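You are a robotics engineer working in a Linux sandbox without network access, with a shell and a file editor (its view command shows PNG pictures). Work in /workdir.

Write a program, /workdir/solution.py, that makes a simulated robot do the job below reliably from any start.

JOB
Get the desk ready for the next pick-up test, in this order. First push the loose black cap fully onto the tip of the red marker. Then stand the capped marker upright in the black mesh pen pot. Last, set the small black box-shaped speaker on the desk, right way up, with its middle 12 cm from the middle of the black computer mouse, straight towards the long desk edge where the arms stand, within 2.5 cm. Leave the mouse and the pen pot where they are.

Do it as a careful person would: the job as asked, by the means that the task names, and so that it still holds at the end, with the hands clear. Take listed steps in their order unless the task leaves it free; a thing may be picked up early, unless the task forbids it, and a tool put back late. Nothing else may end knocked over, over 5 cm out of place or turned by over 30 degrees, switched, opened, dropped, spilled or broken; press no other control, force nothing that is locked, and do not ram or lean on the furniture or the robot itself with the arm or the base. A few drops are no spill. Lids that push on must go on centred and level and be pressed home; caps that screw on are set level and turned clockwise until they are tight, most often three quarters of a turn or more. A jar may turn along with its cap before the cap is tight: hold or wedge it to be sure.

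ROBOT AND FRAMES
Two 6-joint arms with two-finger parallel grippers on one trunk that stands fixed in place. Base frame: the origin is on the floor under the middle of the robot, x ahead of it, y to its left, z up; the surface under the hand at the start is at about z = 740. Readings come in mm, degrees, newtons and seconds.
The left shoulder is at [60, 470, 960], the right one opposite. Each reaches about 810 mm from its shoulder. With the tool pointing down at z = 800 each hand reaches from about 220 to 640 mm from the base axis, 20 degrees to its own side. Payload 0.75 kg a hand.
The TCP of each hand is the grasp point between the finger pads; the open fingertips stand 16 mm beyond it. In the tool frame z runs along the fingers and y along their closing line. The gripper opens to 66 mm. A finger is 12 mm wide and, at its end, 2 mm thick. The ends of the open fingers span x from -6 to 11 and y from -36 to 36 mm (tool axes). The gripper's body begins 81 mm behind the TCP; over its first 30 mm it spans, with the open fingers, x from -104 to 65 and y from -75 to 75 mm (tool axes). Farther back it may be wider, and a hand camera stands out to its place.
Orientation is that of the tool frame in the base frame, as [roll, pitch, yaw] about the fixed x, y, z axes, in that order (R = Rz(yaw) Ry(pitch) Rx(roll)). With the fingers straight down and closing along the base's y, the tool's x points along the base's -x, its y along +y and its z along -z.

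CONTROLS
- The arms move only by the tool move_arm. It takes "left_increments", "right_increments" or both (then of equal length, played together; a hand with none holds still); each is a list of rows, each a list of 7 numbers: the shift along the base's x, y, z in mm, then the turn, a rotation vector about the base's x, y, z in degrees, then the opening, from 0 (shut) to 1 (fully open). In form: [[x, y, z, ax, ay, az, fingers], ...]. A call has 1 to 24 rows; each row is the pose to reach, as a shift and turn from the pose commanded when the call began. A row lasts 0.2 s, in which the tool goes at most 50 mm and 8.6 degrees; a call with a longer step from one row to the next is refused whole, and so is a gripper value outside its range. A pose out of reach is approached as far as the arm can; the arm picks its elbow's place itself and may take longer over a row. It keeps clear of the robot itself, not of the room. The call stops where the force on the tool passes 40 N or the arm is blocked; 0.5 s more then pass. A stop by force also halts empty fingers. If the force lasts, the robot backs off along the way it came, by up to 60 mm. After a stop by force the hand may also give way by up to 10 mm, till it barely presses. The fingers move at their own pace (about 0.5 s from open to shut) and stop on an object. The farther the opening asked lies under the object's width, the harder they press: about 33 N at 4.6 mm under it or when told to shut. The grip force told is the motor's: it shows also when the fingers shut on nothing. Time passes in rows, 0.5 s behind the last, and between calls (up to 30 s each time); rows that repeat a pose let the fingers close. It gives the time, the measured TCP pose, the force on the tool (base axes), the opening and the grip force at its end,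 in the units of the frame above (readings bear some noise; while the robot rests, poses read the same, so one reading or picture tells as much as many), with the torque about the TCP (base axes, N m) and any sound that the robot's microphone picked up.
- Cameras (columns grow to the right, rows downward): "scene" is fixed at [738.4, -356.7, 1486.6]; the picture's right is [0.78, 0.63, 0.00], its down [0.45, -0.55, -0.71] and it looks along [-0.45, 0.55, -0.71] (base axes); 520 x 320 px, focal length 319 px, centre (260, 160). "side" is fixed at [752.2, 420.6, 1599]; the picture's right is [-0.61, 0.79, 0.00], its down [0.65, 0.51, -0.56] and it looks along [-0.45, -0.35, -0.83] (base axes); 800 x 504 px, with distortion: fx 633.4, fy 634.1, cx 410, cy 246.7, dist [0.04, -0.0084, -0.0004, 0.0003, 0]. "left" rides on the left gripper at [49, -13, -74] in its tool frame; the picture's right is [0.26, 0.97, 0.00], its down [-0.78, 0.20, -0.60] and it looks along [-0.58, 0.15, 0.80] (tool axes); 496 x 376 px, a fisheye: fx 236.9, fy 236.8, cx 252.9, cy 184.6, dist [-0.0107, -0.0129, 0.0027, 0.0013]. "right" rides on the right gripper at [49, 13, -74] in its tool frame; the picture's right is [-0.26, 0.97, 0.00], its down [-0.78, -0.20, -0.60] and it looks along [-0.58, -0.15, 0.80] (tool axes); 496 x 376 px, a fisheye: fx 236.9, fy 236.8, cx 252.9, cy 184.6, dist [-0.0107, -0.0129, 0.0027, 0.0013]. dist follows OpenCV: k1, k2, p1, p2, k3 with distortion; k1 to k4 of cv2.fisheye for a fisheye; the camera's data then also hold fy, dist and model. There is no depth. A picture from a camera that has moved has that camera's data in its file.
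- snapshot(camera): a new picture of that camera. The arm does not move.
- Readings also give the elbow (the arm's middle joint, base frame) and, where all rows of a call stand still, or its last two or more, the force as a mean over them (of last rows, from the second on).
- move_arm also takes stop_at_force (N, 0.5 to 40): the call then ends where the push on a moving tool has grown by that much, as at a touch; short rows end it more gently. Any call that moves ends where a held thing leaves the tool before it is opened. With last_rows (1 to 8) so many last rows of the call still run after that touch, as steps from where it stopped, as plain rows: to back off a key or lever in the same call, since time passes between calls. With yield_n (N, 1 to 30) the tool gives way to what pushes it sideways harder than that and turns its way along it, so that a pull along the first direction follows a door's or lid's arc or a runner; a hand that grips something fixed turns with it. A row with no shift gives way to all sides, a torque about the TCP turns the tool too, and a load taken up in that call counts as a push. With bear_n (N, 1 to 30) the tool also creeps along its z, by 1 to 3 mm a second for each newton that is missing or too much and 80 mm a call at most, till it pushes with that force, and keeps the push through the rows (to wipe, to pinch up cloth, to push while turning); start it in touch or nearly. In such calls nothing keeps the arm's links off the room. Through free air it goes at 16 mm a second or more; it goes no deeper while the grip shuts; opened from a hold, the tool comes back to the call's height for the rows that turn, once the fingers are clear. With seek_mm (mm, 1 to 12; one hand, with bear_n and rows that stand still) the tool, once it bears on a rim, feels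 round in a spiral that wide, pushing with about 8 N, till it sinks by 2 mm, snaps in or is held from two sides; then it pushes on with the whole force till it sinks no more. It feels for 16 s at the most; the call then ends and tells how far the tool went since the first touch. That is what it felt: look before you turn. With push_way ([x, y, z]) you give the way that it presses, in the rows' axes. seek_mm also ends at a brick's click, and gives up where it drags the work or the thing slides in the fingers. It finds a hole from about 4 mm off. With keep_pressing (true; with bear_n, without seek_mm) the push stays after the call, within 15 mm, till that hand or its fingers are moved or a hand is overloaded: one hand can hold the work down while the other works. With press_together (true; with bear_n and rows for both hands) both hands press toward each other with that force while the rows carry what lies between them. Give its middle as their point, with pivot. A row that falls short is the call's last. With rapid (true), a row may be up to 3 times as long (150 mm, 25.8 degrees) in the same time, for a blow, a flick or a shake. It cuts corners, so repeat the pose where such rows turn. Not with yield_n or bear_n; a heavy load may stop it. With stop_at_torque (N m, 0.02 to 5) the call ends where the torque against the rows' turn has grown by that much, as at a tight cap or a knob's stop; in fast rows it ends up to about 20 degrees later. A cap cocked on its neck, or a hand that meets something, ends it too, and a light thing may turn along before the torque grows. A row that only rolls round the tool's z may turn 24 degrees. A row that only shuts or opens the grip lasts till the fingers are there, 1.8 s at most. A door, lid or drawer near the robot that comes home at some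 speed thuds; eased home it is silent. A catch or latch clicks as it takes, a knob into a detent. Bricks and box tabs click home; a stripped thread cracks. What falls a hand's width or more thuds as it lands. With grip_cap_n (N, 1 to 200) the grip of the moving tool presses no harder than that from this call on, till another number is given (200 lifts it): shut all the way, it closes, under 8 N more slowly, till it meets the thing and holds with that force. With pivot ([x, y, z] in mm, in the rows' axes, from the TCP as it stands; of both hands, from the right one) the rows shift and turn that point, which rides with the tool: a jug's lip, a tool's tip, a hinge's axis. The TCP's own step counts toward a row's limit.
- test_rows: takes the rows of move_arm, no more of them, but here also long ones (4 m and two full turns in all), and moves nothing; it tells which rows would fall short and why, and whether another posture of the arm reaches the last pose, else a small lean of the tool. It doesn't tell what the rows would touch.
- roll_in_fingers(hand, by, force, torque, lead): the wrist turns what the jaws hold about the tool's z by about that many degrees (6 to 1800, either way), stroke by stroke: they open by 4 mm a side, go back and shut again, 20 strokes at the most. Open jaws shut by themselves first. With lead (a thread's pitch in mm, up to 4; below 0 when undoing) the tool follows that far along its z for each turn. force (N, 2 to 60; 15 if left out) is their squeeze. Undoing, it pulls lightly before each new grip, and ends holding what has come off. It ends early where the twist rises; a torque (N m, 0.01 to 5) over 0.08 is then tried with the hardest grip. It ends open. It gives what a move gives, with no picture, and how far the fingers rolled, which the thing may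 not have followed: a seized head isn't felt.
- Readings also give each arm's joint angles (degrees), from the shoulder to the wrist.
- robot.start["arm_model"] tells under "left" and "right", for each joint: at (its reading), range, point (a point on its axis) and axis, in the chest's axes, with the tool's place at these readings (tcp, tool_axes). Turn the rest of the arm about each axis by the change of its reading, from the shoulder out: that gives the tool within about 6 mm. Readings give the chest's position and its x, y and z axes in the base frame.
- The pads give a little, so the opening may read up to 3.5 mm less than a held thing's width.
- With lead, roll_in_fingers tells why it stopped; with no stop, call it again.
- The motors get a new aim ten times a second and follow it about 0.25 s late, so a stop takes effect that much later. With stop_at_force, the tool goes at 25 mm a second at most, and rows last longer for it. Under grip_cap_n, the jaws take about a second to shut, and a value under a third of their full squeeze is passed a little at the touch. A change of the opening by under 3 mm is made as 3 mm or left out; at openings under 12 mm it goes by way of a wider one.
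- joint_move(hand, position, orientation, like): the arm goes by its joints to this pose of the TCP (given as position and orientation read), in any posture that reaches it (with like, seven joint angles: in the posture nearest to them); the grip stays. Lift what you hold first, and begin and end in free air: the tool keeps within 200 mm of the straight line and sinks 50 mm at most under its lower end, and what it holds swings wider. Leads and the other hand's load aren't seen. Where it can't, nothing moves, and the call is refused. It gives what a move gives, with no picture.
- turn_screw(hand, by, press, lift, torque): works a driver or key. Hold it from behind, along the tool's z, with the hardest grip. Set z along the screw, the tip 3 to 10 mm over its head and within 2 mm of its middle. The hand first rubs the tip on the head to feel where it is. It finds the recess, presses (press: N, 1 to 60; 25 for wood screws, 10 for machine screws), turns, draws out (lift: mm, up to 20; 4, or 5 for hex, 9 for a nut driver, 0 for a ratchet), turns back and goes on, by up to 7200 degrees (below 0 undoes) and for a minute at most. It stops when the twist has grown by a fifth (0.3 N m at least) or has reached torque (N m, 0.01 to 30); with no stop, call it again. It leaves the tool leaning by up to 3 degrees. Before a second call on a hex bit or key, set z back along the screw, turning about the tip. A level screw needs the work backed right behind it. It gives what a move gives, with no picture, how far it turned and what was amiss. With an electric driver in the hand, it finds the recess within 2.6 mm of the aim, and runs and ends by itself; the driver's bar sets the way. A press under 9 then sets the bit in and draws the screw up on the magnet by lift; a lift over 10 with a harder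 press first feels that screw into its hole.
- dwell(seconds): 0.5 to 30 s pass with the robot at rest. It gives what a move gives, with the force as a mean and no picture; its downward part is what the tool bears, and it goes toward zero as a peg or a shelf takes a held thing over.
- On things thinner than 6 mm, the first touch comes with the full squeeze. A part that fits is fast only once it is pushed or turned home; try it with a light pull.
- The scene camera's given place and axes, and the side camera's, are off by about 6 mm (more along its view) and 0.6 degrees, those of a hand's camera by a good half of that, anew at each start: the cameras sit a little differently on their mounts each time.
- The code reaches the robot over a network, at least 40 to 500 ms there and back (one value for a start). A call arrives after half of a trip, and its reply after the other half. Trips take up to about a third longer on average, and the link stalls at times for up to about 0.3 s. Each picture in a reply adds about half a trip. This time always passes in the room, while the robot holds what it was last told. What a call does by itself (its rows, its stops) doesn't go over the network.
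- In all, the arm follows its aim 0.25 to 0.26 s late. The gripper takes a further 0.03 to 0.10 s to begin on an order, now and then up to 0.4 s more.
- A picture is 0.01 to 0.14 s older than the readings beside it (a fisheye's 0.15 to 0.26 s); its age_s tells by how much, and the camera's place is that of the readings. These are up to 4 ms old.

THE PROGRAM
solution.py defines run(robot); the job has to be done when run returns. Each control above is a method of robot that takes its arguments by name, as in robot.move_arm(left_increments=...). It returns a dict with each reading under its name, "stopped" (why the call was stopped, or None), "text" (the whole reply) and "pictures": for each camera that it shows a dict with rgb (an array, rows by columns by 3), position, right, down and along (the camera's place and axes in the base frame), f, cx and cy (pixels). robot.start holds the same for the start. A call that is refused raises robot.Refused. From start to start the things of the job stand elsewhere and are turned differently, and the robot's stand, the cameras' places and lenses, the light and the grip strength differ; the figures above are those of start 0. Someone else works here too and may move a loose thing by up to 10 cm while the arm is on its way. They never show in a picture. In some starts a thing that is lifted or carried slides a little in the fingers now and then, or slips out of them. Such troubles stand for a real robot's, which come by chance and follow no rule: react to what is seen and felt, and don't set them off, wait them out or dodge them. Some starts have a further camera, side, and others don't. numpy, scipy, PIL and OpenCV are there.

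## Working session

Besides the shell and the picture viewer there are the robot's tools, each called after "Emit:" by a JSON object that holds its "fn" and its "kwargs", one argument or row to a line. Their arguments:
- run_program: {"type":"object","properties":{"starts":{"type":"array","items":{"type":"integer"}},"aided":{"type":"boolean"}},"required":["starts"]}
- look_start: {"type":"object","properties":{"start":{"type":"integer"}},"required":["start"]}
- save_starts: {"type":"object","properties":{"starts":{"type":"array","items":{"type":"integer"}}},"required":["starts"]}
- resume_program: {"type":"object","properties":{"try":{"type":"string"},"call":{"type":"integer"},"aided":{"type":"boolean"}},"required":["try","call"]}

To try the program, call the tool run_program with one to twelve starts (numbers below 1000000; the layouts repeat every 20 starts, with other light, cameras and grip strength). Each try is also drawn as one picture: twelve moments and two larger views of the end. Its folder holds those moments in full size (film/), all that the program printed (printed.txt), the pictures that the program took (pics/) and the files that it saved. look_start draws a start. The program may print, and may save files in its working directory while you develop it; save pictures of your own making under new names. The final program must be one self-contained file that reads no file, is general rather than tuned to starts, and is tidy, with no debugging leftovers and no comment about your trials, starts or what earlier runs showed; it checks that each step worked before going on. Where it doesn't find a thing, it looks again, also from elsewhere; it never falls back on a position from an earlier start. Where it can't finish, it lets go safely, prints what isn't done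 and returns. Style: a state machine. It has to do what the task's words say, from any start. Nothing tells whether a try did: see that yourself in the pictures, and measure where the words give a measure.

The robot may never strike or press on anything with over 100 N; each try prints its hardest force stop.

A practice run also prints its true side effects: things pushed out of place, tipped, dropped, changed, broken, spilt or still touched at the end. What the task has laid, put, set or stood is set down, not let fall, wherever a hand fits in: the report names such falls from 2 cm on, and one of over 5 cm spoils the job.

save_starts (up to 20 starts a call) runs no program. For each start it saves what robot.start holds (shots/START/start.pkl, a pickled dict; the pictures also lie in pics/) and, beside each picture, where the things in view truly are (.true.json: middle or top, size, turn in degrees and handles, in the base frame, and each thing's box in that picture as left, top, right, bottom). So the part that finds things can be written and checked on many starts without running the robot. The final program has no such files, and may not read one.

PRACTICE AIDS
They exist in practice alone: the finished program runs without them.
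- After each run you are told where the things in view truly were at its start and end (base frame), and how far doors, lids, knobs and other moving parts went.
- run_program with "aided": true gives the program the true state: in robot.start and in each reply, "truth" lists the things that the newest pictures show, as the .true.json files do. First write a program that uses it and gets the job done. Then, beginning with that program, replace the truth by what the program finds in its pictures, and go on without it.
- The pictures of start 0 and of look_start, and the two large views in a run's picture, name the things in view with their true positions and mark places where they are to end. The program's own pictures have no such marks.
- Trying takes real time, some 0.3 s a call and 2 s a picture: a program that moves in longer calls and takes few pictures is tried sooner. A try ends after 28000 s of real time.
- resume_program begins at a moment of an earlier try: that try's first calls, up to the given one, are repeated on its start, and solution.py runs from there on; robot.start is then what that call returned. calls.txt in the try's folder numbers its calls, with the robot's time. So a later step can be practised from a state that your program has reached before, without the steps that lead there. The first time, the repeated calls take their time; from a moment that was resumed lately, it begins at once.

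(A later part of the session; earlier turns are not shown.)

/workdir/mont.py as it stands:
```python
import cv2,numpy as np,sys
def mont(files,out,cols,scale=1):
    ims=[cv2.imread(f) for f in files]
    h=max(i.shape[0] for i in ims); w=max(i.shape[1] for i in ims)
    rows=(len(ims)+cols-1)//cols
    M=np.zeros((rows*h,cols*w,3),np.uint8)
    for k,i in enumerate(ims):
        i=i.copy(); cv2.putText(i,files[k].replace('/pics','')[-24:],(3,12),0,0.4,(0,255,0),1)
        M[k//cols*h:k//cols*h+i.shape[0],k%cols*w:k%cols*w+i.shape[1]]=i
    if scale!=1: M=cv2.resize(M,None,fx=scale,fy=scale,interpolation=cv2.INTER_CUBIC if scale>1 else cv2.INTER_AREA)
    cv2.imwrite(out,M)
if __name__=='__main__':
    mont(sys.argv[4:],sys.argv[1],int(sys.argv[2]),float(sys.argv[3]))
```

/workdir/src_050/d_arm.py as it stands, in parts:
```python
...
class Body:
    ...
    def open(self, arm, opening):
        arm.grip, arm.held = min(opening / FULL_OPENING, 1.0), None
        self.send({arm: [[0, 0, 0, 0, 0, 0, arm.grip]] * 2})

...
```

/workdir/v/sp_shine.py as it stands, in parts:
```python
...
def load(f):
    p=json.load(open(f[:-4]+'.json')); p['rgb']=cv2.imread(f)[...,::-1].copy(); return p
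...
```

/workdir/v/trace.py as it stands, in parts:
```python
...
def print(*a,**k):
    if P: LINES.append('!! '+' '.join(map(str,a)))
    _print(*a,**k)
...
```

Emit:
{"fn": "run_program", "kwargs": {
  "starts": [119,120,121,122,123,124,125,126,127,128,129,130]
}}

```text
start 119: the program ran to its end; ended at 498 s after 300 calls; force stops 0; side effects: none; picture: runs/050_start119/film.png
truly, at the start (base frame, mm): red marker middle [463.0, 0.0, 746.0], turned -90.0 degrees; pen pot middle [392.0, 183.0, 789.0], turned -180.0 degrees; small speaker middle [483.0, 158.0, 750.0], turned -125.0 degrees; desk top [645.0, -350.0, 740.0], turned -90.0 degrees; computer mouse middle [561.0, -104.0, 760.0], turned -89.0 degrees; red marker cap middle [550.0, -20.0, 765.0], turned -90.0 degrees; main mouse button middle [587.0, -90.0, 763.0], turned to -0.0 degrees (shut 0.0, open 2.0)
truly, at the end (base frame, mm): red marker middle [387.0, 161.0, 807.0], turned -101.0 degrees; pen pot middle [392.0, 183.0, 789.0], turned -180.0 degrees; small speaker middle [444.0, -107.0, 750.0], turned -19.0 degrees; desk top [645.0, -350.0, 740.0], turned -90.0 degrees; computer mouse middle [561.0, -104.0, 760.0], turned -89.0 degrees; red marker cap middle [385.0, 151.0, 856.0], turned -165.0 degrees; mouse mat middle [570.0, 320.0, 742.0], turned -87.0 degrees; menu mouse button middle [591.0, -115.0, 762.0], turned to -0.0 degrees (shut 0.0, open 2.0); scroll wheel middle [592.0, -102.0, 761.0], turned to -0.0 degrees (shut 0.0, open 360.0); main mouse button middle [587.0, -90.0, 763.0], turned to -0.0 degrees (shut 0.0, open 2.0); small usb plug middle [642.0, -362.0, 772.0], turned -2.0 degrees
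truly, parts that move: main mouse button turns from 0 (shut) to 2 (open) degrees: -0 at the start, -0 to -0 on the way, -0 at the end; scroll wheel turns from 0 (shut) to 360 (open) degrees: -0 at the start, -0 to -0 on the way, -0 at the end; menu mouse button turns from 0 (shut) to 2 (open) degrees: -0 at the start, -0 to -0 on the way, -0 at the end; space key slides from 0 (shut) to 2 (open) mm: -0 at the start, -0 to -0 on the way, -0 at the end; second shift key slides from 0 (shut) to 2 (open) mm: -0 at the start, -0 to -0 on the way, -0 at the end; down arrow key slides from 0 (shut) to 2 (open) mm: -0 at the start, -0 to -0 on the way, -0 at the end; forward arrow key slides from 0 (shut) to 2 (open) mm: -0 at the start, -0 to -0 on the way, -0 at the end; up arrow key slides from 0 (shut) to 2 (open) mm: -0 at the start, -0 to -0 on the way, -0 at the end
The desk is ready.

start 120: the program ran to its end; ended at 526 s after 264 calls; force stops 0; side effects: none; picture: runs/050_start120/film.png
truly, at the start (base frame, mm): red marker middle [463.0, 50.0, 746.0], turned -90.0 degrees; pen pot middle [360.0, 299.0, 789.0], turned -23.0 degrees; small speaker middle [591.0, 209.0, 750.0], turned 121.0 degrees; desk top [645.0, -300.0, 740.0], turned -90.0 degrees; computer mouse middle [556.0, -44.0, 760.0], turned -89.0 degrees; red marker cap middle [550.0, 30.0, 765.0], turned -90.0 degrees; main mouse button middle [582.0, -30.0, 763.0], turned to -0.0 degrees (shut 0.0, open 2.0); scroll wheel middle [587.0, -42.0, 761.0], turned to -0.0 degrees (shut 0.0, open 360.0); menu mouse button middle [586.0, -55.0, 762.0], turned to -0.0 degrees (shut 0.0, open 2.0); mouse mat middle [570.0, 370.0, 742.0], turned -87.0 degrees
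truly, at the end (base frame, mm): red marker middle [358.0, 276.0, 807.0], turned -98.0 degrees; pen pot middle [360.0, 299.0, 789.0], turned -23.0 degrees; small speaker middle [435.0, -46.0, 750.0], turned 129.0 degrees; desk top [645.0, -300.0, 740.0], turned -90.0 degrees; computer mouse middle [556.0, -44.0, 760.0], turned -89.0 degrees; red marker cap middle [357.0, 267.0, 856.0], turned -139.0 degrees; mouse mat middle [570.0, 370.0, 742.0], turned -87.0 degrees; menu mouse button middle [586.0, -55.0, 762.0], turned to -0.0 degrees (shut 0.0, open 2.0); small usb plug middle [642.0, -312.0, 772.0], turned -2.0 degrees; scroll wheel middle [587.0, -42.0, 761.0], turned to -0.0 degrees (shut 0.0, open 360.0); main mouse button middle [582.0, -30.0, 763.0], turned to -0.0 degrees (shut 0.0, open 2.0); eighth lead plug middle [669.0, -400.0, 785.0], turned -92.0 degrees; seventh lead plug middle [676.0, -389.0, 785.0], turned -92.0 degrees; first signal lead middle [584.0, -520.0, 779.0]; first lead plug middle [556.0, -526.0, 756.0], turned -70.0 degrees; round power plug middle [695.0, -334.0, 774.0], turned -2.0 degrees
truly, parts that move: main mouse button turns from 0 (shut) to 2 (open) degrees: -0 at the start, -0 to -0 on the way, -0 at the end; scroll wheel turns from 0 (shut) to 360 (open) degrees: -0 at the start, -0 to -0 on the way, -0 at the end; menu mouse button turns from 0 (shut) to 2 (open) degrees: -0 at the start, -0 to -0 on the way, -0 at the end; back arrow key slides from 0 (shut) to 2 (open) mm: -0 at the start, -0 to -0 on the way, -0 at the end; down arrow key slides from 0 (shut) to 2 (open) mm: -0 at the start, -0 to -0 on the way, -0 at the end; second alt key slides from 0 (shut) to 2 (open) mm: -0 at the start, -0 to -0 on the way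, -0 at the end; second ctrl key slides from 0 (shut) to 2 (open) mm: -0 at the start, -0 to -0 on the way, -0 at the end; board power socket slides from 0 (shut) to 0 (open) mm: 0 at the start, 0 to 0 on the way, 0 at the end
fetch_parts: the marker is not where it was
survey: moved meanwhile: marker
The desk is ready.

start 121: the program ran to its end; ended at 1231 s after 702 calls; force stops 0; side effects: speaker was dropped, not set down; small speaker was let fall 21 cm into its place; picture: runs/050_start121/film.png
truly, at the start (base frame, mm): red marker middle [413.0, 0.0, 746.0], turned -90.0 degrees; pen pot middle [437.0, 79.0, 789.0], turned 167.0 degrees; small speaker middle [646.0, 113.0, 750.0], turned 170.0 degrees; desk top [595.0, -350.0, 740.0], turned -90.0 degrees; computer mouse middle [505.0, -84.0, 760.0], turned -89.0 degrees; mouse mat middle [520.0, 320.0, 742.0], turned -87.0 degrees; red marker cap middle [500.0, -20.0, 765.0], turned -90.0 degrees; main mouse button middle [531.0, -71.0, 763.0], turned to -0.0 degrees (shut 0.0, open 2.0); menu mouse button middle [535.0, -96.0, 762.0], turned to -0.0 degrees (shut 0.0, open 2.0); scroll wheel middle [536.0, -83.0, 761.0], turned to -0.0 degrees (shut 0.0, open 360.0); small usb plug middle [592.0, -362.0, 772.0], turned -2.0 degrees
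truly, at the end (base frame, mm): red marker middle [453.0, 61.0, 805.0], turned -139.0 degrees; pen pot middle [443.0, 75.0, 789.0], turned 165.0 degrees; small speaker middle [402.0, 128.0, 750.0], turned 28.0 degrees; desk top [595.0, -350.0, 740.0], turned -90.0 degrees; computer mouse middle [505.0, -84.0, 760.0], turned -89.0 degrees; mouse mat middle [520.0, 320.0, 742.0], turned -87.0 degrees; small usb plug middle [592.0, -362.0, 772.0], turned -2.0 degrees; red marker cap middle [469.0, 52.0, 851.0], turned -109.0 degrees; wired breadboard middle [526.0, -595.0, 744.0], turned -70.0 degrees; green circuit board middle [626.0, -443.0, 769.0], turned -92.0 degrees; second board lead middle [629.0, -524.0, 812.0]; first board lead middle [640.0, -507.0, 801.0]; board power socket middle [645.0, -400.0, 774.0], slid to 0.0 (shut 0.0, open 0.0); round power plug middle [645.0, -384.0, 774.0], turned -2.0 degrees; sixth signal lead middle [492.0, -672.0, 750.0]; left carton flap middle [552.0, -677.0, 811.0], turned to -0.0 degrees (shut 180.0, open 0.0)
truly, parts that move: main mouse button turns from 0 (shut) to 2 (open) degrees: -0 at the start, -0 to -0 on the way, -0 at the end; menu mouse button turns from 0 (shut) to 2 (open) degrees: -0 at the start, -0 to -0 on the way, -0 at the end; scroll wheel turns from 0 (shut) to 360 (open) degrees: -0 at the start, -0 to -0 on the way, -0 at the end; board power socket slides from 0 (shut) to 0 (open) mm: 0 at the start, 0 to 0 on the way, 0 at the end; left carton flap turns from 180 (shut) to 0 (open) degrees: -0 at the start, -0 to -0 on the way, -0 at the end; back arrow key slides from 0 (shut) to 2 (open) mm: -0 at the start, -0 to -0 on the way, -0 at the end; second ctrl key slides from 0 (shut) to 2 (open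) mm: -0 at the start, -0 to -0 on the way, -0 at the end; forward arrow key slides from 0 (shut) to 2 (open) mm: -0 at the start, -0 to -0 on the way, -0 at the end
survey: moved meanwhile: speaker
fetch_speaker: the hand cannot get at the speaker
survey: the speaker is not in sight
fetch_speaker: the hand cannot get at the speaker
survey: the speaker is not in sight
fetch_speaker: the hand cannot get at the speaker
fetch_speaker: the speaker is not where it was
fetch_speaker: the speaker is not where it was
fetch_speaker: the speaker is not where it was
fetch_speaker: the speaker is not where it was
fetch_speaker: the speaker is not where it was
fetch_speaker: the speaker is not where it was
fetch_speaker: the speaker is not where it was
fetch_speaker: the speaker is not where it was
Not done: setting the speaker down before the mouse

start 122: the program ran to its end; ended at 604 s after 312 calls; force stops 0; side effects: none; picture: runs/050_start122/film.png
truly, at the start (base frame, mm): red marker middle [413.0, 50.0, 746.0], turned -90.0 degrees; pen pot middle [408.0, 158.0, 789.0], turned -68.0 degrees; small speaker middle [608.0, 171.0, 750.0], turned 144.0 degrees; desk top [595.0, -300.0, 740.0], turned -90.0 degrees; computer mouse middle [468.0, -105.0, 760.0], turned -89.0 degrees; main mouse button middle [494.0, -92.0, 763.0], turned to -0.0 degrees (shut 0.0, open 2.0); red marker cap middle [500.0, 30.0, 765.0], turned -90.0 degrees; scroll wheel middle [499.0, -104.0, 761.0], turned to -0.0 degrees (shut 0.0, open 360.0); menu mouse button middle [498.0, -117.0, 762.0], turned to -0.0 degrees (shut 0.0, open 2.0)
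truly, at the end (base frame, mm): red marker middle [431.0, 167.0, 807.0], turned 18.0 degrees; pen pot middle [408.0, 158.0, 789.0], turned -68.0 degrees; small speaker middle [346.0, -108.0, 750.0], turned 119.0 degrees; desk top [595.0, -300.0, 740.0], turned -90.0 degrees; computer mouse middle [468.0, -105.0, 760.0], turned -89.0 degrees; red marker cap middle [439.0, 170.0, 857.0], turned -49.0 degrees; menu mouse button middle [498.0, -117.0, 762.0], turned to -0.0 degrees (shut 0.0, open 2.0); scroll wheel middle [499.0, -104.0, 761.0], turned to -0.0 degrees (shut 0.0, open 360.0); main mouse button middle [494.0, -92.0, 763.0], turned to -0.0 degrees (shut 0.0, open 2.0); small usb plug middle [592.0, -312.0, 772.0], turned -2.0 degrees; mouse mat middle [520.0, 370.0, 742.0], turned -87.0 degrees; eighth lead plug middle [619.0, -400.0, 785.0], turned -92.0 degrees; seventh lead plug middle [626.0, -388.0, 785.0], turned -92.0 degrees; round power plug middle [645.0, -334.0, 774.0], turned -2.0 degrees; green circuit board middle [626.0, -393.0, 769.0], turned -92.0 degrees; board power socket middle [645.0, -350.0, 774.0], slid to 0.0 (shut 0.0, open 0.0)
truly, parts that move: main mouse button turns from 0 (shut) to 2 (open) degrees: -0 at the start, -0 to -0 on the way, -0 at the end; scroll wheel turns from 0 (shut) to 360 (open) degrees: -0 at the start, -0 to -0 on the way, -0 at the end; menu mouse button turns from 0 (shut) to 2 (open) degrees: -0 at the start, -0 to -0 on the way, -0 at the end; back arrow key slides from 0 (shut) to 2 (open) mm: -0 at the start, -0 to -0 on the way, -0 at the end; down arrow key slides from 0 (shut) to 2 (open) mm: -0 at the start, -0 to -0 on the way, -0 at the end; second alt key slides from 0 (shut) to 2 (open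) mm: -0 at the start, -0 to -0 on the way, -0 at the end; second ctrl key slides from 0 (shut) to 2 (open) mm: -0 at the start, -0 to -0 on the way, -0 at the end; board power socket slides from 0 (shut) to 0 (open) mm: 0 at the start, 0 to 0 on the way, 0 at the end
fetch_parts: moved meanwhile: marker
The desk is ready.

start 123: the program ran to its end; ended at 479 s after 286 calls; force stops 0; side effects: none; picture: runs/050_start123/film.png
truly, at the start (base frame, mm): red marker middle [413.0, 0.0, 746.0], turned -90.0 degrees; pen pot middle [324.0, 212.0, 789.0], turned 33.0 degrees; small speaker middle [645.0, 99.0, 750.0], turned -97.0 degrees; desk top [595.0, -350.0, 740.0], turned -90.0 degrees; computer mouse middle [637.0, -138.0, 760.0], turned -89.0 degrees; red marker cap middle [500.0, -20.0, 765.0], turned -90.0 degrees; mouse mat middle [520.0, 320.0, 742.0], turned -87.0 degrees
truly, at the end (base frame, mm): red marker middle [319.0, 200.0, 807.0], turned -116.0 degrees; pen pot middle [324.0, 212.0, 789.0], turned 34.0 degrees; small speaker middle [516.0, -138.0, 750.0], turned -141.0 degrees; desk top [595.0, -350.0, 740.0], turned -90.0 degrees; computer mouse middle [637.0, -138.0, 760.0], turned -89.0 degrees; red marker cap middle [319.0, 200.0, 857.0], turned -173.0 degrees; mouse mat middle [520.0, 320.0, 742.0], turned -87.0 degrees; small usb plug middle [592.0, -362.0, 772.0], turned -2.0 degrees; board usb socket middle [591.0, -399.0, 772.0], slid to 0.0 (shut 0.0, open 0.0); round power plug middle [645.0, -384.0, 774.0], turned -2.0 degrees; seventh lead plug middle [626.0, -439.0, 785.0], turned -92.0 degrees; eighth lead plug middle [618.0, -450.0, 785.0], turned -92.0 degrees; usb cable middle [665.0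, -235.0, 747.0]; board power socket middle [645.0, -400.0, 774.0], slid to 0.0 (shut 0.0, open 0.0); menu mouse button middle [667.0, -149.0, 762.0], turned to -0.0 degrees (shut 0.0, open 2.0); main mouse button middle [663.0, -124.0, 763.0], turned to -0.0 degrees (shut 0.0, open 2.0)
truly, parts that move: main mouse button turns from 0 (shut) to 2 (open) degrees: -0 at the start, -0 to -0 on the way, -0 at the end; scroll wheel turns from 0 (shut) to 360 (open) degrees: -0 at the start, -0 to -0 on the way, -0 at the end; menu mouse button turns from 0 (shut) to 2 (open) degrees: -0 at the start, -0 to -0 on the way, -0 at the end; second alt key slides from 0 (shut) to 2 (open) mm: -0 at the start, -0 to -0 on the way, -0 at the end; second ctrl key slides from 0 (shut) to 2 (open) mm: -0 at the start, -0 to -0 on the way, -0 at the end; space key slides from 0 (shut) to 2 (open) mm: -0 at the start, -0 to -0 on the way, -0 at the end; board usb socket slides from 0 (shut) to 0 (open) mm: 0 at the start, 0 to 0 on the way, 0 at the end; board power socket slides from 0 (shut) to 0 (open) mm: 0 at the start, 0 to 0 on the way, 0 at the end
The desk is ready.

start 124: the program ran to its end; ended at 381 s after 250 calls; force stops 0; side effects: none; picture: runs/050_start124/film.png
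truly, at the start (base frame, mm): red marker middle [463.0, 50.0, 746.0], turned -90.0 degrees; pen pot middle [325.0, 84.0, 789.0], turned 171.0 degrees; small speaker middle [510.0, 162.0, 750.0], turned 103.0 degrees; desk top [645.0, -300.0, 740.0], turned -90.0 degrees; computer mouse middle [677.0, 41.0, 760.0], turned -89.0 degrees; red marker cap middle [550.0, 30.0, 765.0], turned -90.0 degrees; small usb plug middle [642.0, -312.0, 772.0], turned -2.0 degrees
truly, at the end (base frame, mm): red marker middle [310.0, 65.0, 807.0], turned -123.0 degrees; pen pot middle [325.0, 84.0, 789.0], turned 171.0 degrees; small speaker middle [556.0, 40.0, 750.0], turned 142.0 degrees; desk top [645.0, -300.0, 740.0], turned -90.0 degrees; computer mouse middle [677.0, 41.0, 760.0], turned -89.0 degrees; red marker cap middle [305.0, 57.0, 856.0], turned -145.0 degrees; mouse mat middle [570.0, 370.0, 742.0], turned -87.0 degrees; small usb plug middle [642.0, -312.0, 772.0], turned -2.0 degrees; first signal lead middle [584.0, -520.0, 779.0]; first lead plug middle [556.0, -526.0, 756.0], turned -70.0 degrees; green circuit board middle [676.0, -393.0, 769.0], turned -92.0 degrees; wide tape strip middle [601.0, -476.0, 740.0], turned -90.0 degrees; round power plug middle [695.0, -334.0, 774.0], turned -2.0 degrees; board power socket middle [695.0, -350.0, 774.0], slid to 0.0 (shut 0.0, open 0.0)
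truly, parts that move: left carton flap turns from 180 (shut) to 0 (open) degrees: -0 at the start, -0 to -0 on the way, -0 at the end; front carton flap turns from 180 (shut) to 0 (open) degrees: 25 at the start, 25 to 25 on the way, 25 at the end; main mouse button turns from 0 (shut) to 2 (open) degrees: -0 at the start, -0 to -0 on the way, -0 at the end; scroll wheel turns from 0 (shut) to 360 (open) degrees: -0 at the start, -0 to -0 on the way, -0 at the end; menu mouse button turns from 0 (shut) to 2 (open) degrees: -0 at the start, -0 to -0 on the way, -0 at the end; space key slides from 0 (shut) to 2 (open) mm: -0 at the start, -0 to -0 on the way, -0 at the end; alt key slides from 0 (shut) to 2 (open) mm: -0 at the start, -0 to -0 on the way, -0 at the end; menu key slides from 0 (shut) to 2 (open) mm: -0 at the start, -0 to -0 on the way, -0 at the end
fetch_parts: moved meanwhile: marker
The desk is ready.

start 125: the program ran to its end; ended at 355 s after 228 calls; force stops 0; side effects: none; picture: runs/050_start125/film.png
truly, at the start (base frame, mm): red marker middle [413.0, -50.0, 746.0], turned -90.0 degrees; pen pot middle [375.0, 90.0, 789.0], turned -26.0 degrees; small speaker middle [578.0, 1.0, 750.0], turned -27.0 degrees; desk top [595.0, -400.0, 740.0], turned -90.0 degrees; computer mouse middle [640.0, -103.0, 760.0], turned -89.0 degrees; red marker cap middle [500.0, -70.0, 765.0], turned -90.0 degrees; mouse mat middle [520.0, 270.0, 742.0], turned -87.0 degrees
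truly, at the end (base frame, mm): red marker middle [367.0, 69.0, 807.0], turned -108.0 degrees; pen pot middle [375.0, 90.0, 789.0], turned -26.0 degrees; small speaker middle [515.0, -105.0, 750.0], turned -108.0 degrees; desk top [595.0, -400.0, 740.0], turned -90.0 degrees; computer mouse middle [640.0, -103.0, 760.0], turned -89.0 degrees; red marker cap middle [363.0, 59.0, 856.0], turned -129.0 degrees; mouse mat middle [520.0, 270.0, 742.0], turned -87.0 degrees; small usb plug middle [592.0, -412.0, 772.0], turned -2.0 degrees; board usb socket middle [591.0, -449.0, 772.0], slid to 0.0 (shut 0.0, open 0.0); usb cable middle [665.0, -285.0, 747.0]; menu mouse button middle [670.0, -115.0, 762.0], turned to -0.0 degrees (shut 0.0, open 2.0); round power plug middle [645.0, -434.0, 774.0], turned -2.0 degrees; main mouse button middle [666.0, -90.0, 763.0], turned to -0.0 degrees (shut 0.0, open 2.0); scroll wheel middle [671.0, -102.0, 761.0], turned to -0.0 degrees (shut 0.0, open 360.0)
truly, parts that move: main mouse button turns from 0 (shut) to 2 (open) degrees: -0 at the start, -0 to -0 on the way, -0 at the end; menu mouse button turns from 0 (shut) to 2 (open) degrees: -0 at the start, -0 to -0 on the way, -0 at the end; scroll wheel turns from 0 (shut) to 360 (open) degrees: -0 at the start, -0 to -0 on the way, -0 at the end; board usb socket slides from 0 (shut) to 0 (open) mm: 0 at the start, 0 to 0 on the way, 0 at the end; back arrow key slides from 0 (shut) to 2 (open) mm: -0 at the start, -0 to -0 on the way, -0 at the end; second alt key slides from 0 (shut) to 2 (open) mm: -0 at the start, -0 to -0 on the way, -0 at the end; down arrow key slides from 0 (shut) to 2 (open) mm: -0 at the start, -0 to -0 on the way, -0 at the end; second ctrl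 key slides from 0 (shut) to 2 (open) mm: -0 at the start, -0 to -0 on the way, -0 at the end
The desk is ready.

start 126: the program ran to its end; ended at 442 s after 228 calls; force stops 0; side effects: none; picture: runs/050_start126/film.png
truly, at the start (base frame, mm): red marker middle [413.0, 50.0, 746.0], turned -90.0 degrees; pen pot middle [291.0, 280.0, 789.0], turned -48.0 degrees; small speaker middle [495.0, 214.0, 750.0], turned 103.0 degrees; desk top [595.0, -300.0, 740.0], turned -90.0 degrees; computer mouse middle [641.0, -59.0, 760.0], turned -89.0 degrees; red marker cap middle [500.0, 30.0, 765.0], turned -90.0 degrees; mouse mat middle [520.0, 370.0, 742.0], turned -87.0 degrees
truly, at the end (base frame, mm): red marker middle [310.0, 293.0, 807.0], turned -148.0 degrees; pen pot middle [291.0, 280.0, 789.0], turned -48.0 degrees; small speaker middle [523.0, -61.0, 750.0], turned 121.0 degrees; desk top [595.0, -300.0, 740.0], turned -90.0 degrees; computer mouse middle [641.0, -59.0, 760.0], turned -89.0 degrees; red marker cap middle [318.0, 298.0, 856.0], turned 13.0 degrees; small usb plug middle [592.0, -312.0, 772.0], turned -2.0 degrees; mouse mat middle [520.0, 370.0, 742.0], turned -87.0 degrees; eighth lead plug middle [619.0, -400.0, 785.0], turned -92.0 degrees; round power plug middle [645.0, -334.0, 774.0], turned -2.0 degrees; green circuit board middle [626.0, -393.0, 769.0], turned -92.0 degrees; board power socket middle [645.0, -350.0, 774.0], slid to 0.0 (shut 0.0, open 0.0); first signal lead middle [534.0, -520.0, 779.0]; wide tape strip middle [550.0, -476.0, 740.0], turned -90.0 degrees; first lead plug middle [506.0, -526.0, 756.0], turned -70.0 degrees; usb cable middle [665.0, -185.0, 747.0]
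truly, parts that move: main mouse button turns from 0 (shut) to 2 (open) degrees: -0 at the start, -0 to -0 on the way, -0 at the end; scroll wheel turns from 0 (shut) to 360 (open) degrees: -0 at the start, -0 to -0 on the way, -0 at the end; menu mouse button turns from 0 (shut) to 2 (open) degrees: -0 at the start, -0 to -0 on the way, -0 at the end; back arrow key slides from 0 (shut) to 2 (open) mm: -0 at the start, -0 to -0 on the way, -0 at the end; second alt key slides from 0 (shut) to 2 (open) mm: -0 at the start, -0 to -0 on the way, -0 at the end; down arrow key slides from 0 (shut) to 2 (open) mm: -0 at the start, -0 to -0 on the way, -0 at the end; second ctrl key slides from 0 (shut) to 2 (open) mm: -0 at the start, -0 to -0 on the way, -0 at the end; board power socket slides from 0 (shut) to 0 (open) mm: 0 at the start, 0 to 0 on the way, 0 at the end
The desk is ready.

start 127: the program ran to its end; ended at 424 s after 240 calls; force stops 0; side effects: none; picture: runs/050_start127/film.png
truly, at the start (base frame, mm): red marker middle [413.0, 0.0, 746.0], turned -90.0 degrees; pen pot middle [355.0, 294.0, 789.0], turned 42.0 degrees; small speaker middle [521.0, 143.0, 750.0], turned 22.0 degrees; desk top [595.0, -350.0, 740.0], turned -90.0 degrees; computer mouse middle [452.0, -123.0, 760.0], turned -89.0 degrees; main mouse button middle [478.0, -110.0, 763.0], turned to -0.0 degrees (shut 0.0, open 2.0); scroll wheel middle [483.0, -122.0, 761.0], turned to -0.0 degrees (shut 0.0, open 360.0); menu mouse button middle [482.0, -135.0, 762.0], turned to -0.0 degrees (shut 0.0, open 2.0); red marker cap middle [500.0, -20.0, 765.0], turned -90.0 degrees; mouse mat middle [520.0, 320.0, 742.0], turned -87.0 degrees
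truly, at the end (base frame, mm): red marker middle [348.0, 271.0, 807.0], turned -105.0 degrees; pen pot middle [355.0, 294.0, 789.0], turned 42.0 degrees; small speaker middle [333.0, -119.0, 750.0], turned -59.0 degrees; desk top [595.0, -350.0, 740.0], turned -90.0 degrees; computer mouse middle [452.0, -123.0, 760.0], turned -89.0 degrees; red marker cap middle [346.0, 262.0, 856.0], turned -125.0 degrees; menu mouse button middle [482.0, -135.0, 762.0], turned to -0.0 degrees (shut 0.0, open 2.0); scroll wheel middle [483.0, -122.0, 761.0], turned to -0.0 degrees (shut 0.0, open 360.0); main mouse button middle [478.0, -110.0, 763.0], turned to -0.0 degrees (shut 0.0, open 2.0); mouse mat middle [520.0, 320.0, 742.0], turned -87.0 degrees; small usb plug middle [592.0, -362.0, 772.0], turned -2.0 degrees; round power plug middle [645.0, -384.0, 774.0], turned -2.0 degrees; seventh lead plug middle [626.0, -439.0, 785.0], turned -92.0 degrees; eighth lead plug middle [618.0, -450.0, 785.0], turned -92.0 degrees; usb cable middle [665.0, -235.0, 747.0]; board power socket middle [645.0, -400.0, 774.0], slid to 0.0 (shut 0.0, open 0.0)
truly, parts that move: main mouse button turns from 0 (shut) to 2 (open) degrees: -0 at the start, -0 to -0 on the way, -0 at the end; scroll wheel turns from 0 (shut) to 360 (open) degrees: -0 at the start, -0 to -0 on the way, -0 at the end; menu mouse button turns from 0 (shut) to 2 (open) degrees: -0 at the start, -0 to -0 on the way, -0 at the end; back arrow key slides from 0 (shut) to 2 (open) mm: -0 at the start, -0 to -0 on the way, -0 at the end; second alt key slides from 0 (shut) to 2 (open) mm: -0 at the start, -0 to -0 on the way, -0 at the end; down arrow key slides from 0 (shut) to 2 (open) mm: -0 at the start, -0 to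 -0 on the way, -0 at the end; second ctrl key slides from 0 (shut) to 2 (open) mm: -0 at the start, -0 to -0 on the way, -0 at the end; space key slides from 0 (shut) to 2 (open) mm: -0 at the start, -0 to -0 on the way, -0 at the end
The desk is ready.

start 128: the program ran to its end; ended at 429 s after 244 calls; force stops 0; side effects: none; picture: runs/050_start128/film.png
truly, at the start (base frame, mm): red marker middle [463.0, 0.0, 746.0], turned -90.0 degrees; pen pot middle [333.0, 244.0, 789.0], turned 53.0 degrees; small speaker middle [600.0, 151.0, 750.0], turned 114.0 degrees; desk top [645.0, -350.0, 740.0], turned -90.0 degrees; computer mouse middle [503.0, -149.0, 760.0], turned -89.0 degrees; main mouse button middle [529.0, -136.0, 763.0], turned to -0.0 degrees (shut 0.0, open 2.0); scroll wheel middle [534.0, -148.0, 761.0], turned to -0.0 degrees (shut 0.0, open 360.0); menu mouse button middle [533.0, -161.0, 762.0], turned to -0.0 degrees (shut 0.0, open 2.0); red marker cap middle [550.0, -20.0, 765.0], turned -90.0 degrees
truly, at the end (base frame, mm): red marker middle [327.0, 221.0, 807.0], turned -103.0 degrees; pen pot middle [333.0, 244.0, 789.0], turned 53.0 degrees; small speaker middle [371.0, -148.0, 750.0], turned 61.0 degrees; desk top [645.0, -350.0, 740.0], turned -90.0 degrees; computer mouse middle [503.0, -149.0, 760.0], turned -89.0 degrees; red marker cap middle [325.0, 212.0, 856.0], turned -165.0 degrees; menu mouse button middle [533.0, -161.0, 762.0], turned to -0.0 degrees (shut 0.0, open 2.0); main mouse button middle [529.0, -136.0, 763.0], turned to -0.0 degrees (shut 0.0, open 2.0); scroll wheel middle [534.0, -148.0, 761.0], turned to -0.0 degrees (shut 0.0, open 360.0); mouse mat middle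 [570.0, 320.0, 742.0], turned -87.0 degrees; small usb plug middle [642.0, -362.0, 772.0], turned -2.0 degrees
truly, parts that move: main mouse button turns from 0 (shut) to 2 (open) degrees: -0 at the start, -0 to -0 on the way, -0 at the end; scroll wheel turns from 0 (shut) to 360 (open) degrees: -0 at the start, -0 to -0 on the way, -0 at the end; menu mouse button turns from 0 (shut) to 2 (open) degrees: -0 at the start, -0 to -0 on the way, -0 at the end; back arrow key slides from 0 (shut) to 2 (open) mm: -0 at the start, -0 to -0 on the way, -0 at the end; second alt key slides from 0 (shut) to 2 (open) mm: -0 at the start, -0 to -0 on the way, -0 at the end; second ctrl key slides from 0 (shut) to 2 (open) mm: -0 at the start, -0 to -0 on the way, -0 at the end; space key slides from 0 (shut) to 2 (open) mm: -0 at the start, -0 to -0 on the way, -0 at the end; alt key slides from 0 (shut) to 2 (open) mm: -0 at the start, -0 to -0 on the way, -0 at the end
The desk is ready.

start 129: the program ran to its end; ended at 406 s after 226 calls; force stops 0; side effects: none; picture: runs/050_start129/film.png
truly, at the start (base frame, mm): red marker middle [413.0, -50.0, 746.0], turned -90.0 degrees; pen pot middle [267.0, 40.0, 789.0], turned 10.0 degrees; small speaker middle [570.0, -69.0, 750.0], turned -155.0 degrees; desk top [595.0, -400.0, 740.0], turned -90.0 degrees; computer mouse middle [617.0, -146.0, 760.0], turned -89.0 degrees; red marker cap middle [500.0, -70.0, 765.0], turned -90.0 degrees; mouse mat middle [520.0, 270.0, 742.0], turned -87.0 degrees; main mouse button middle [643.0, -132.0, 763.0], turned to -0.0 degrees (shut 0.0, open 2.0); menu mouse button middle [647.0, -157.0, 762.0], turned to -0.0 degrees (shut 0.0, open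 2.0); scroll wheel middle [648.0, -144.0, 761.0], turned to -0.0 degrees (shut 0.0, open 360.0)
truly, at the end (base frame, mm): red marker middle [250.0, 23.0, 807.0], turned -136.0 degrees; pen pot middle [267.0, 40.0, 789.0], turned 10.0 degrees; small speaker middle [493.0, -142.0, 750.0], turned 160.0 degrees; desk top [595.0, -400.0, 740.0], turned -90.0 degrees; computer mouse middle [617.0, -146.0, 760.0], turned -89.0 degrees; red marker cap middle [244.0, 17.0, 857.0], turned 179.0 degrees; mouse mat middle [520.0, 270.0, 742.0], turned -87.0 degrees; small usb plug middle [592.0, -412.0, 772.0], turned -2.0 degrees; menu mouse button middle [647.0, -157.0, 762.0], turned to -0.0 degrees (shut 0.0, open 2.0); board usb socket middle [591.0, -449.0, 772.0], slid to 0.0 (shut 0.0, open 0.0); main mouse button middle [643.0, -132.0, 763.0], turned to -0.0 degrees (shut 0.0, open 2.0); scroll wheel middle [648.0, -144.0, 761.0], turned to -0.0 degrees (shut 0.0, open 360.0); usb cable middle [665.0, -285.0, 747.0]; round power plug middle [645.0, -434.0, 774.0], turned -2.0 degrees; board power socket middle [645.0, -450.0, 774.0], slid to 0.0 (shut 0.0, open 0.0); seventh lead plug middle [626.0, -489.0, 785.0], turned -92.0 degrees
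truly, parts that move: main mouse button turns from 0 (shut) to 2 (open) degrees: -0 at the start, -0 to -0 on the way, -0 at the end; menu mouse button turns from 0 (shut) to 2 (open) degrees: -0 at the start, -0 to -0 on the way, -0 at the end; scroll wheel turns from 0 (shut) to 360 (open) degrees: -0 at the start, -0 to -0 on the way, -0 at the end; board usb socket slides from 0 (shut) to 0 (open) mm: 0 at the start, 0 to 0 on the way, 0 at the end; back arrow key slides from 0 (shut) to 2 (open) mm: -0 at the start, -0 to -0 on the way, -0 at the end; second alt key slides from 0 (shut) to 2 (open) mm: -0 at the start, -0 to -0 on the way, -0 at the end; down arrow key slides from 0 (shut) to 2 (open) mm: -0 at the start, -0 to -0 on the way, -0 at the end; second ctrl key slides from 0 (shut) to 2 (open) mm: -0 at the start, -0 to -0 on the way, -0 at the end
The desk is ready.

start 130: the program ran to its end; ended at 371 s after 232 calls; force stops 0; side effects: none; picture: runs/050_start130/film.png
truly, at the start (base frame, mm): red marker middle [413.0, -50.0, 746.0], turned -90.0 degrees; pen pot middle [330.0, 43.0, 789.0], turned -43.0 degrees; small speaker middle [571.0, 5.0, 750.0], turned -35.0 degrees; desk top [595.0, -400.0, 740.0], turned -90.0 degrees; computer mouse middle [429.0, -190.0, 760.0], turned -89.0 degrees; menu mouse button middle [459.0, -202.0, 762.0], turned to -0.0 degrees (shut 0.0, open 2.0); scroll wheel middle [460.0, -189.0, 761.0], turned to -0.0 degrees (shut 0.0, open 360.0); main mouse button middle [455.0, -177.0, 763.0], turned to -0.0 degrees (shut 0.0, open 2.0); small usb plug middle [592.0, -412.0, 772.0], turned -2.0 degrees; red marker cap middle [500.0, -70.0, 765.0], turned -90.0 degrees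; round power plug middle [645.0, -434.0, 774.0], turned -2.0 degrees; board power socket middle [645.0, -450.0, 774.0], slid to 0.0 (shut 0.0, open 0.0); usb cable middle [665.0, -285.0, 747.0]; green circuit board middle [626.0, -493.0, 769.0], turned -92.0 degrees; mouse mat middle [520.0, 270.0, 742.0], turned -87.0 degrees; second board lead middle [629.0, -574.0, 812.0]
truly, at the end (base frame, mm): red marker middle [318.0, 23.0, 807.0], turned -115.0 degrees; pen pot middle [330.0, 43.0, 789.0], turned -43.0 degrees; small speaker middle [304.0, -180.0, 750.0], turned -172.0 degrees; desk top [595.0, -400.0, 740.0], turned -90.0 degrees; computer mouse middle [429.0, -190.0, 760.0], turned -89.0 degrees; red marker cap middle [314.0, 15.0, 856.0], turned -146.0 degrees; menu mouse button middle [459.0, -202.0, 762.0], turned to -0.0 degrees (shut 0.0, open 2.0); main mouse button middle [455.0, -177.0, 763.0], turned to -0.0 degrees (shut 0.0, open 2.0); scroll wheel middle [460.0, -189.0, 761.0], turned to -0.0 degrees (shut 0.0, open 360.0); mouse mat middle [520.0, 270.0, 742.0], turned -87.0 degrees; small usb plug middle [592.0, -412.0, 772.0], turned -2.0 degrees; usb cable middle [665.0, -285.0, 747.0]; round power plug middle [645.0, -434.0, 774.0], turned -2.0 degrees; board power socket middle [645.0, -450.0, 774.0], slid to 0.0 (shut 0.0, open 0.0)
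truly, parts that move: menu mouse button turns from 0 (shut) to 2 (open) degrees: -0 at the start, -0 to -0 on the way, -0 at the end; scroll wheel turns from 0 (shut) to 360 (open) degrees: -0 at the start, -0 to -0 on the way, -0 at the end; main mouse button turns from 0 (shut) to 2 (open) degrees: -0 at the start, -0 to -0 on the way, -0 at the end; board power socket slides from 0 (shut) to 0 (open) mm: 0 at the start, 0 to 0 on the way, 0 at the end; forward arrow key slides from 0 (shut) to 2 (open) mm: -0 at the start, -0 to -0 on the way, -0 at the end; back arrow key slides from 0 (shut) to 2 (open) mm: -0 at the start, -0 to -0 on the way, -0 at the end; down arrow key slides from 0 (shut) to 2 (open) mm: -0 at the start, -0 to -0 on the way, -0 at the end; second alt key slides from 0 (shut) to 2 (open) mm: -0 at the start, -0 to -0 on the way, -0 at the end
The desk is ready.
```

View /workdir/runs/050_start121/film.png

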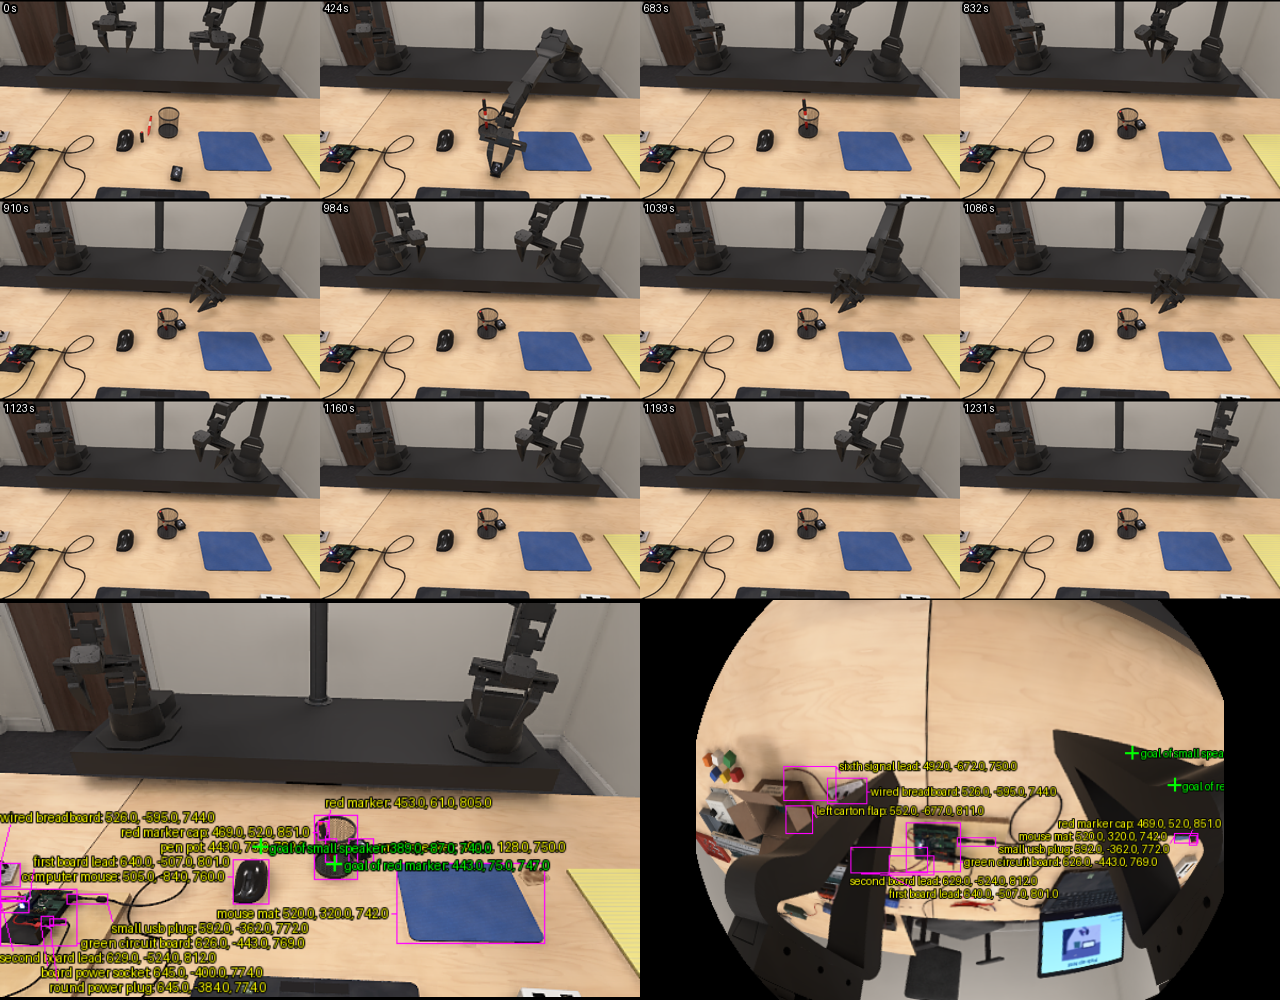

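```bash
cd /workdir; ls runs/050_start121 runs/050_start121/film; ls runs/050_start121/pics | wc -l; head -5 runs/050_start121/calls.txt | cut -c1-300; ls runs/050_start121/pics | head -20
```

```text
runs/050_start121:
calls.txt
film
film.png
pics
printed.txt
solution.py

runs/050_start121/film:
00_0s.png
01_424s.png
02_683s.png
03_832s.png
04_910s.png
05_984s.png
06_1039s.png
07_1086s.png
08_1123s.png
09_1160s.png
10_1193s.png
11_1231s.png
944
1 9.2 s move_arm
2 9.2 s snapshot
3 9.4 s snapshot
4 9.6 s snapshot
5 9.8 s snapshot
000_left.json
000_left.png
000_right.json
000_right.png
000_scene.json
000_scene.png
000_side.json
000_side.png
003_scene.json
003_scene.png
004_side.json
004_side.png
005_left.json
005_left.png
006_right.json
006_right.png
010_scene.json
010_scene.png
011_side.json
011_side.png
```

```bash
cd /workdir; awk '$2>415 && $2<720' runs/050_start121/calls.txt | awk '{printf "%s:%s%s ",$1,int($2),($4=="snapshot"?"*":"")}'; echo; ls runs/050_start121/pics | grep 'left.png' | tr '\n' ' ' | cut -c1-1500; cat v/mont.py; cat runs/050_start121/pics/005_left.json
```

```text
261:416 262:417 263:420 264:423 265:423* 266:423* 267:423* 268:424* 269:432 270:438 271:440 272:440* 273:440* 274:440* 275:440* 276:444* 277:445 278:446 279:447 280:449 281:450 282:451 283:452 284:453 285:454 286:456 287:457 288:458 289:458* 290:460 291:461 292:461* 293:461* 294:462* 295:462* 296:472 297:472* 298:472* 299:472* 300:472* 301:480 302:480* 303:480* 304:480* 305:480* 306:494 307:494* 308:494* 309:494* 310:494* 311:502 312:502* 313:502* 314:502* 315:503* 316:515 317:515* 318:515* 319:515* 320:515* 321:523 322:523* 323:523* 324:524* 325:524* 326:535 327:535* 328:535* 329:536* 330:536* 331:544 332:544* 333:544* 334:544* 335:545* 336:555 337:555* 338:555* 339:555* 340:555* 341:562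 342:562* 343:563* 344:563* 345:563* 346:576 347:576* 348:576* 349:576* 350:577* 351:584 352:584* 353:584* 354:584* 355:585* 356:595 357:596* 358:596* 359:596* 360:596* 361:603 362:604* 363:604* 364:604* 365:604* 366:616 367:616* 368:616* 369:616* 370:616* 371:624 372:625* 373:625* 374:625* 375:625* 376:635 377:635* 378:635* 379:635* 380:635* 381:642 382:642* 383:642* 384:643* 385:643* 386:655 387:655* 388:655* 389:656* 390:656* 391:663 392:663* 393:663* 394:663* 395:664* 396:674 397:674* 398:675* 399:675* 400:675* 401:682 402:682* 403:682* 404:682* 405:683* 406:693 407:693* 408:693* 409:694* 410:694* 411:701 412:701* 413:701* 414:702* 415:702* 416:711 417:711* 418:711* 419:712* 420:712* 421:718 422:718* 423:718* 424:718* 425:718* 
000_left.png 005_left.png 012_left.png 018_left.png 033_left.png 040_left.png 058_left.png 064_left.png 070_left.png 076_left.png 082_left.png 090_left.png 106_left.png 114_left.png 120_left.png 125_left.png 140_left.png 144_left.png 151_left.png 159_left.png 164_left.png 168_left.png 173_left.png 177_left.png 184_left.png 192_left.png 197_left.png 204_left.png 214_left.png 221_left.png 227_left.png 233_left.png 240_left.png 256_left.png 261_left.png 266_left.png 271_left.png 276_left.png 281_left.png 294_left.png 301_left.png 303_left.png 316_left.png 321_left.png 326_left.png 331_left.png 336_left.png 341_left.png 346_left.png 351_left.png 356_left.png 361_left.png 366_left.png 371_left.png 376_left.png 381_left.png 386_left.png 391_left.png 396_left.png 401_left.png 406_left.png 411_left.png 416_left.png 421_left.png 426_left.png 431_left.png 436_left.png 441_left.png 446_left.png 451_left.png 456_left.png 461_left.png 466_left.png 471_left.png 476_left.png 481_left.png 486_left.png 491_left.png 496_left.png 501_left.png 506_left.png 511_left.png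 516_left.png 521_left.png 526_left.png 531_left.png 536_left.png 541_left.png 546_left.png 552_left.png 557_left.png 563_left.png 568_left.png 573_left.png 578_left.png 583_left.png 589_left.png 594_left.png 599_left.png 604_left.png 609_left.png 614_left.png 619_left.png 624_left.png 629_left.png 635_left.png 640_left.png 645_left.png 650_left.png 655_left.png 661_left.png 666_left.png 671_left.png 676_left.png 681_left.png 686_l
# mont.py RUN call... : the pictures taken at these calls
import sys,cv2,numpy as np,glob,pickle
run=glob.glob(f'/workdir/runs/{sys.argv[1]}*')[0]
log=pickle.load(open(run+'/log.pkl','rb'))
files={c:sorted(glob.glob(f'{run}/pics/*_{c}.png'),key=lambda f:int(f.split('/')[-1].split('_')[0])) for c in('left','right','scene','side')}
at={}
for i,(n,k,r) in enumerate(log):
    for c in (r.get('pictures') or {}): at.setdefault(i,[]).append(files[c].pop(0))
ims=[]
for n in sys.argv[2:]:
    im=cv2.imread(at[int(n)][0]); h=400; im=cv2.resize(im,(int(im.shape[1]*h/im.shape[0]),h)); cv2.putText(im,n,(3,14),0,0.5,(0,255,0),1); ims.append(im)
cv2.imwrite('/workdir/v/a.png',np.hstack(ims))
{"position": [237.6, 400.3, 1075.7], "right": [0.0617, 0.998, -0.0124], "down": [0.802, -0.0422, 0.5958], "along": [0.594, -0.0467, -0.8031], "f": 236.9, "cx": 252.9, "cy": 184.6, "fy": 236.8, "dist": [-0.0107, -0.0129, 0.0027, 0.0013], "model": "fisheye", "age_s": 0.175}
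```

```bash
cd /workdir; python3 - <<'E'
import cv2,numpy as np,json
d='runs/050_start121/pics/'
ims=[]
for n in (261,266,271,276,281,294,301,303):
    im=cv2.imread(f'{d}{n}_left.png'); j=json.load(open(f'{d}{n}_left.json')); print(n,j['position'],j['along'])
    cv2.putText(im,str(n),(3,14),0,0.5,(0,255,0),1); ims.append(im[:, 40:440])
cv2.imwrite('v/a.png',np.vstack([np.hstack(ims[:4]),np.hstack(ims[4:])]))
E
```

```text
261 [283.4, 262.5, 1068.4] [0.5326, -0.2546, -0.8072]
266 [284.0, 261.5, 1069.0] [0.5339, -0.2561, -0.8058]
271 [284.2, 261.1, 1068.9] [0.5335, -0.2559, -0.8062]
276 [498.1, 130.5, 867.6] [0.9413, -0.0295, -0.3362]
281 [528.1, 123.8, 832.3] [0.952, -0.0932, -0.2917]
294 [550.2, 112.8, 807.0] [0.9492, -0.1057, -0.2962]
301 [301.8, -59.7, 818.5] [0.8984, -0.3561, -0.257]
303 [302.0, -60.0, 818.2] [0.8984, -0.3563, -0.2567]
```

View /workdir/v/a.png

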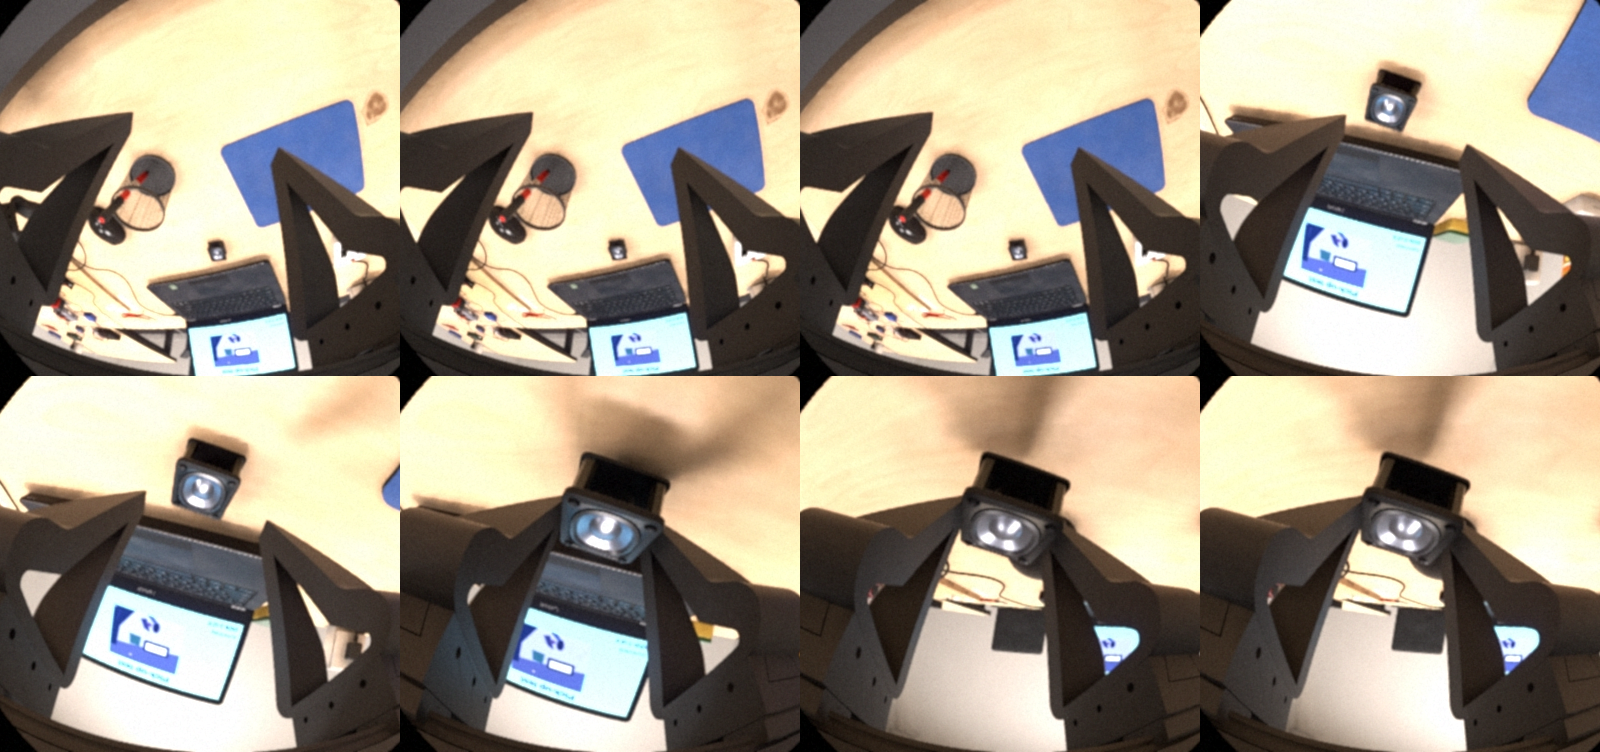

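```bash
cd /workdir; python3 - <<'E'
import cv2,numpy as np,json
d='runs/050_start121/pics/'
ims=[]
for n in (303,316,321,326):
    im=cv2.imread(f'{d}{n}_left.png'); j=json.load(open(f'{d}{n}_left.json')); print(n,j['position'],j['along'])
    cv2.putText(im,str(n),(3,14),0,0.5,(0,255,0),1); im=cv2.resize(im[0:280, 80:400],None,fx=1.25,fy=1.25); ims.append(np.uint8(255*(im/255)**0.6))
s=[]
for n in (299,319,324):
    im=cv2.imread(f'{d}{n}_scene.png'); s.append(im[:320,:520])
s=np.hstack(s); s=np.pad(s,((0,0),(0,1600-s.shape[1]),(0,0)))
cv2.imwrite('v/a.png',np.vstack([np.hstack(ims[:4]),s]))
E
```

```text
303 [302.0, -60.0, 818.2] [0.8984, -0.3563, -0.2567]
316 [298.6, -58.8, 804.9] [0.905, -0.3727, -0.2051]
321 [264.7, -38.0, 848.4] [0.9044, -0.3668, -0.2178]
326 [281.2, 264.1, 1082.0] [0.5305, -0.2807, -0.7999]
```

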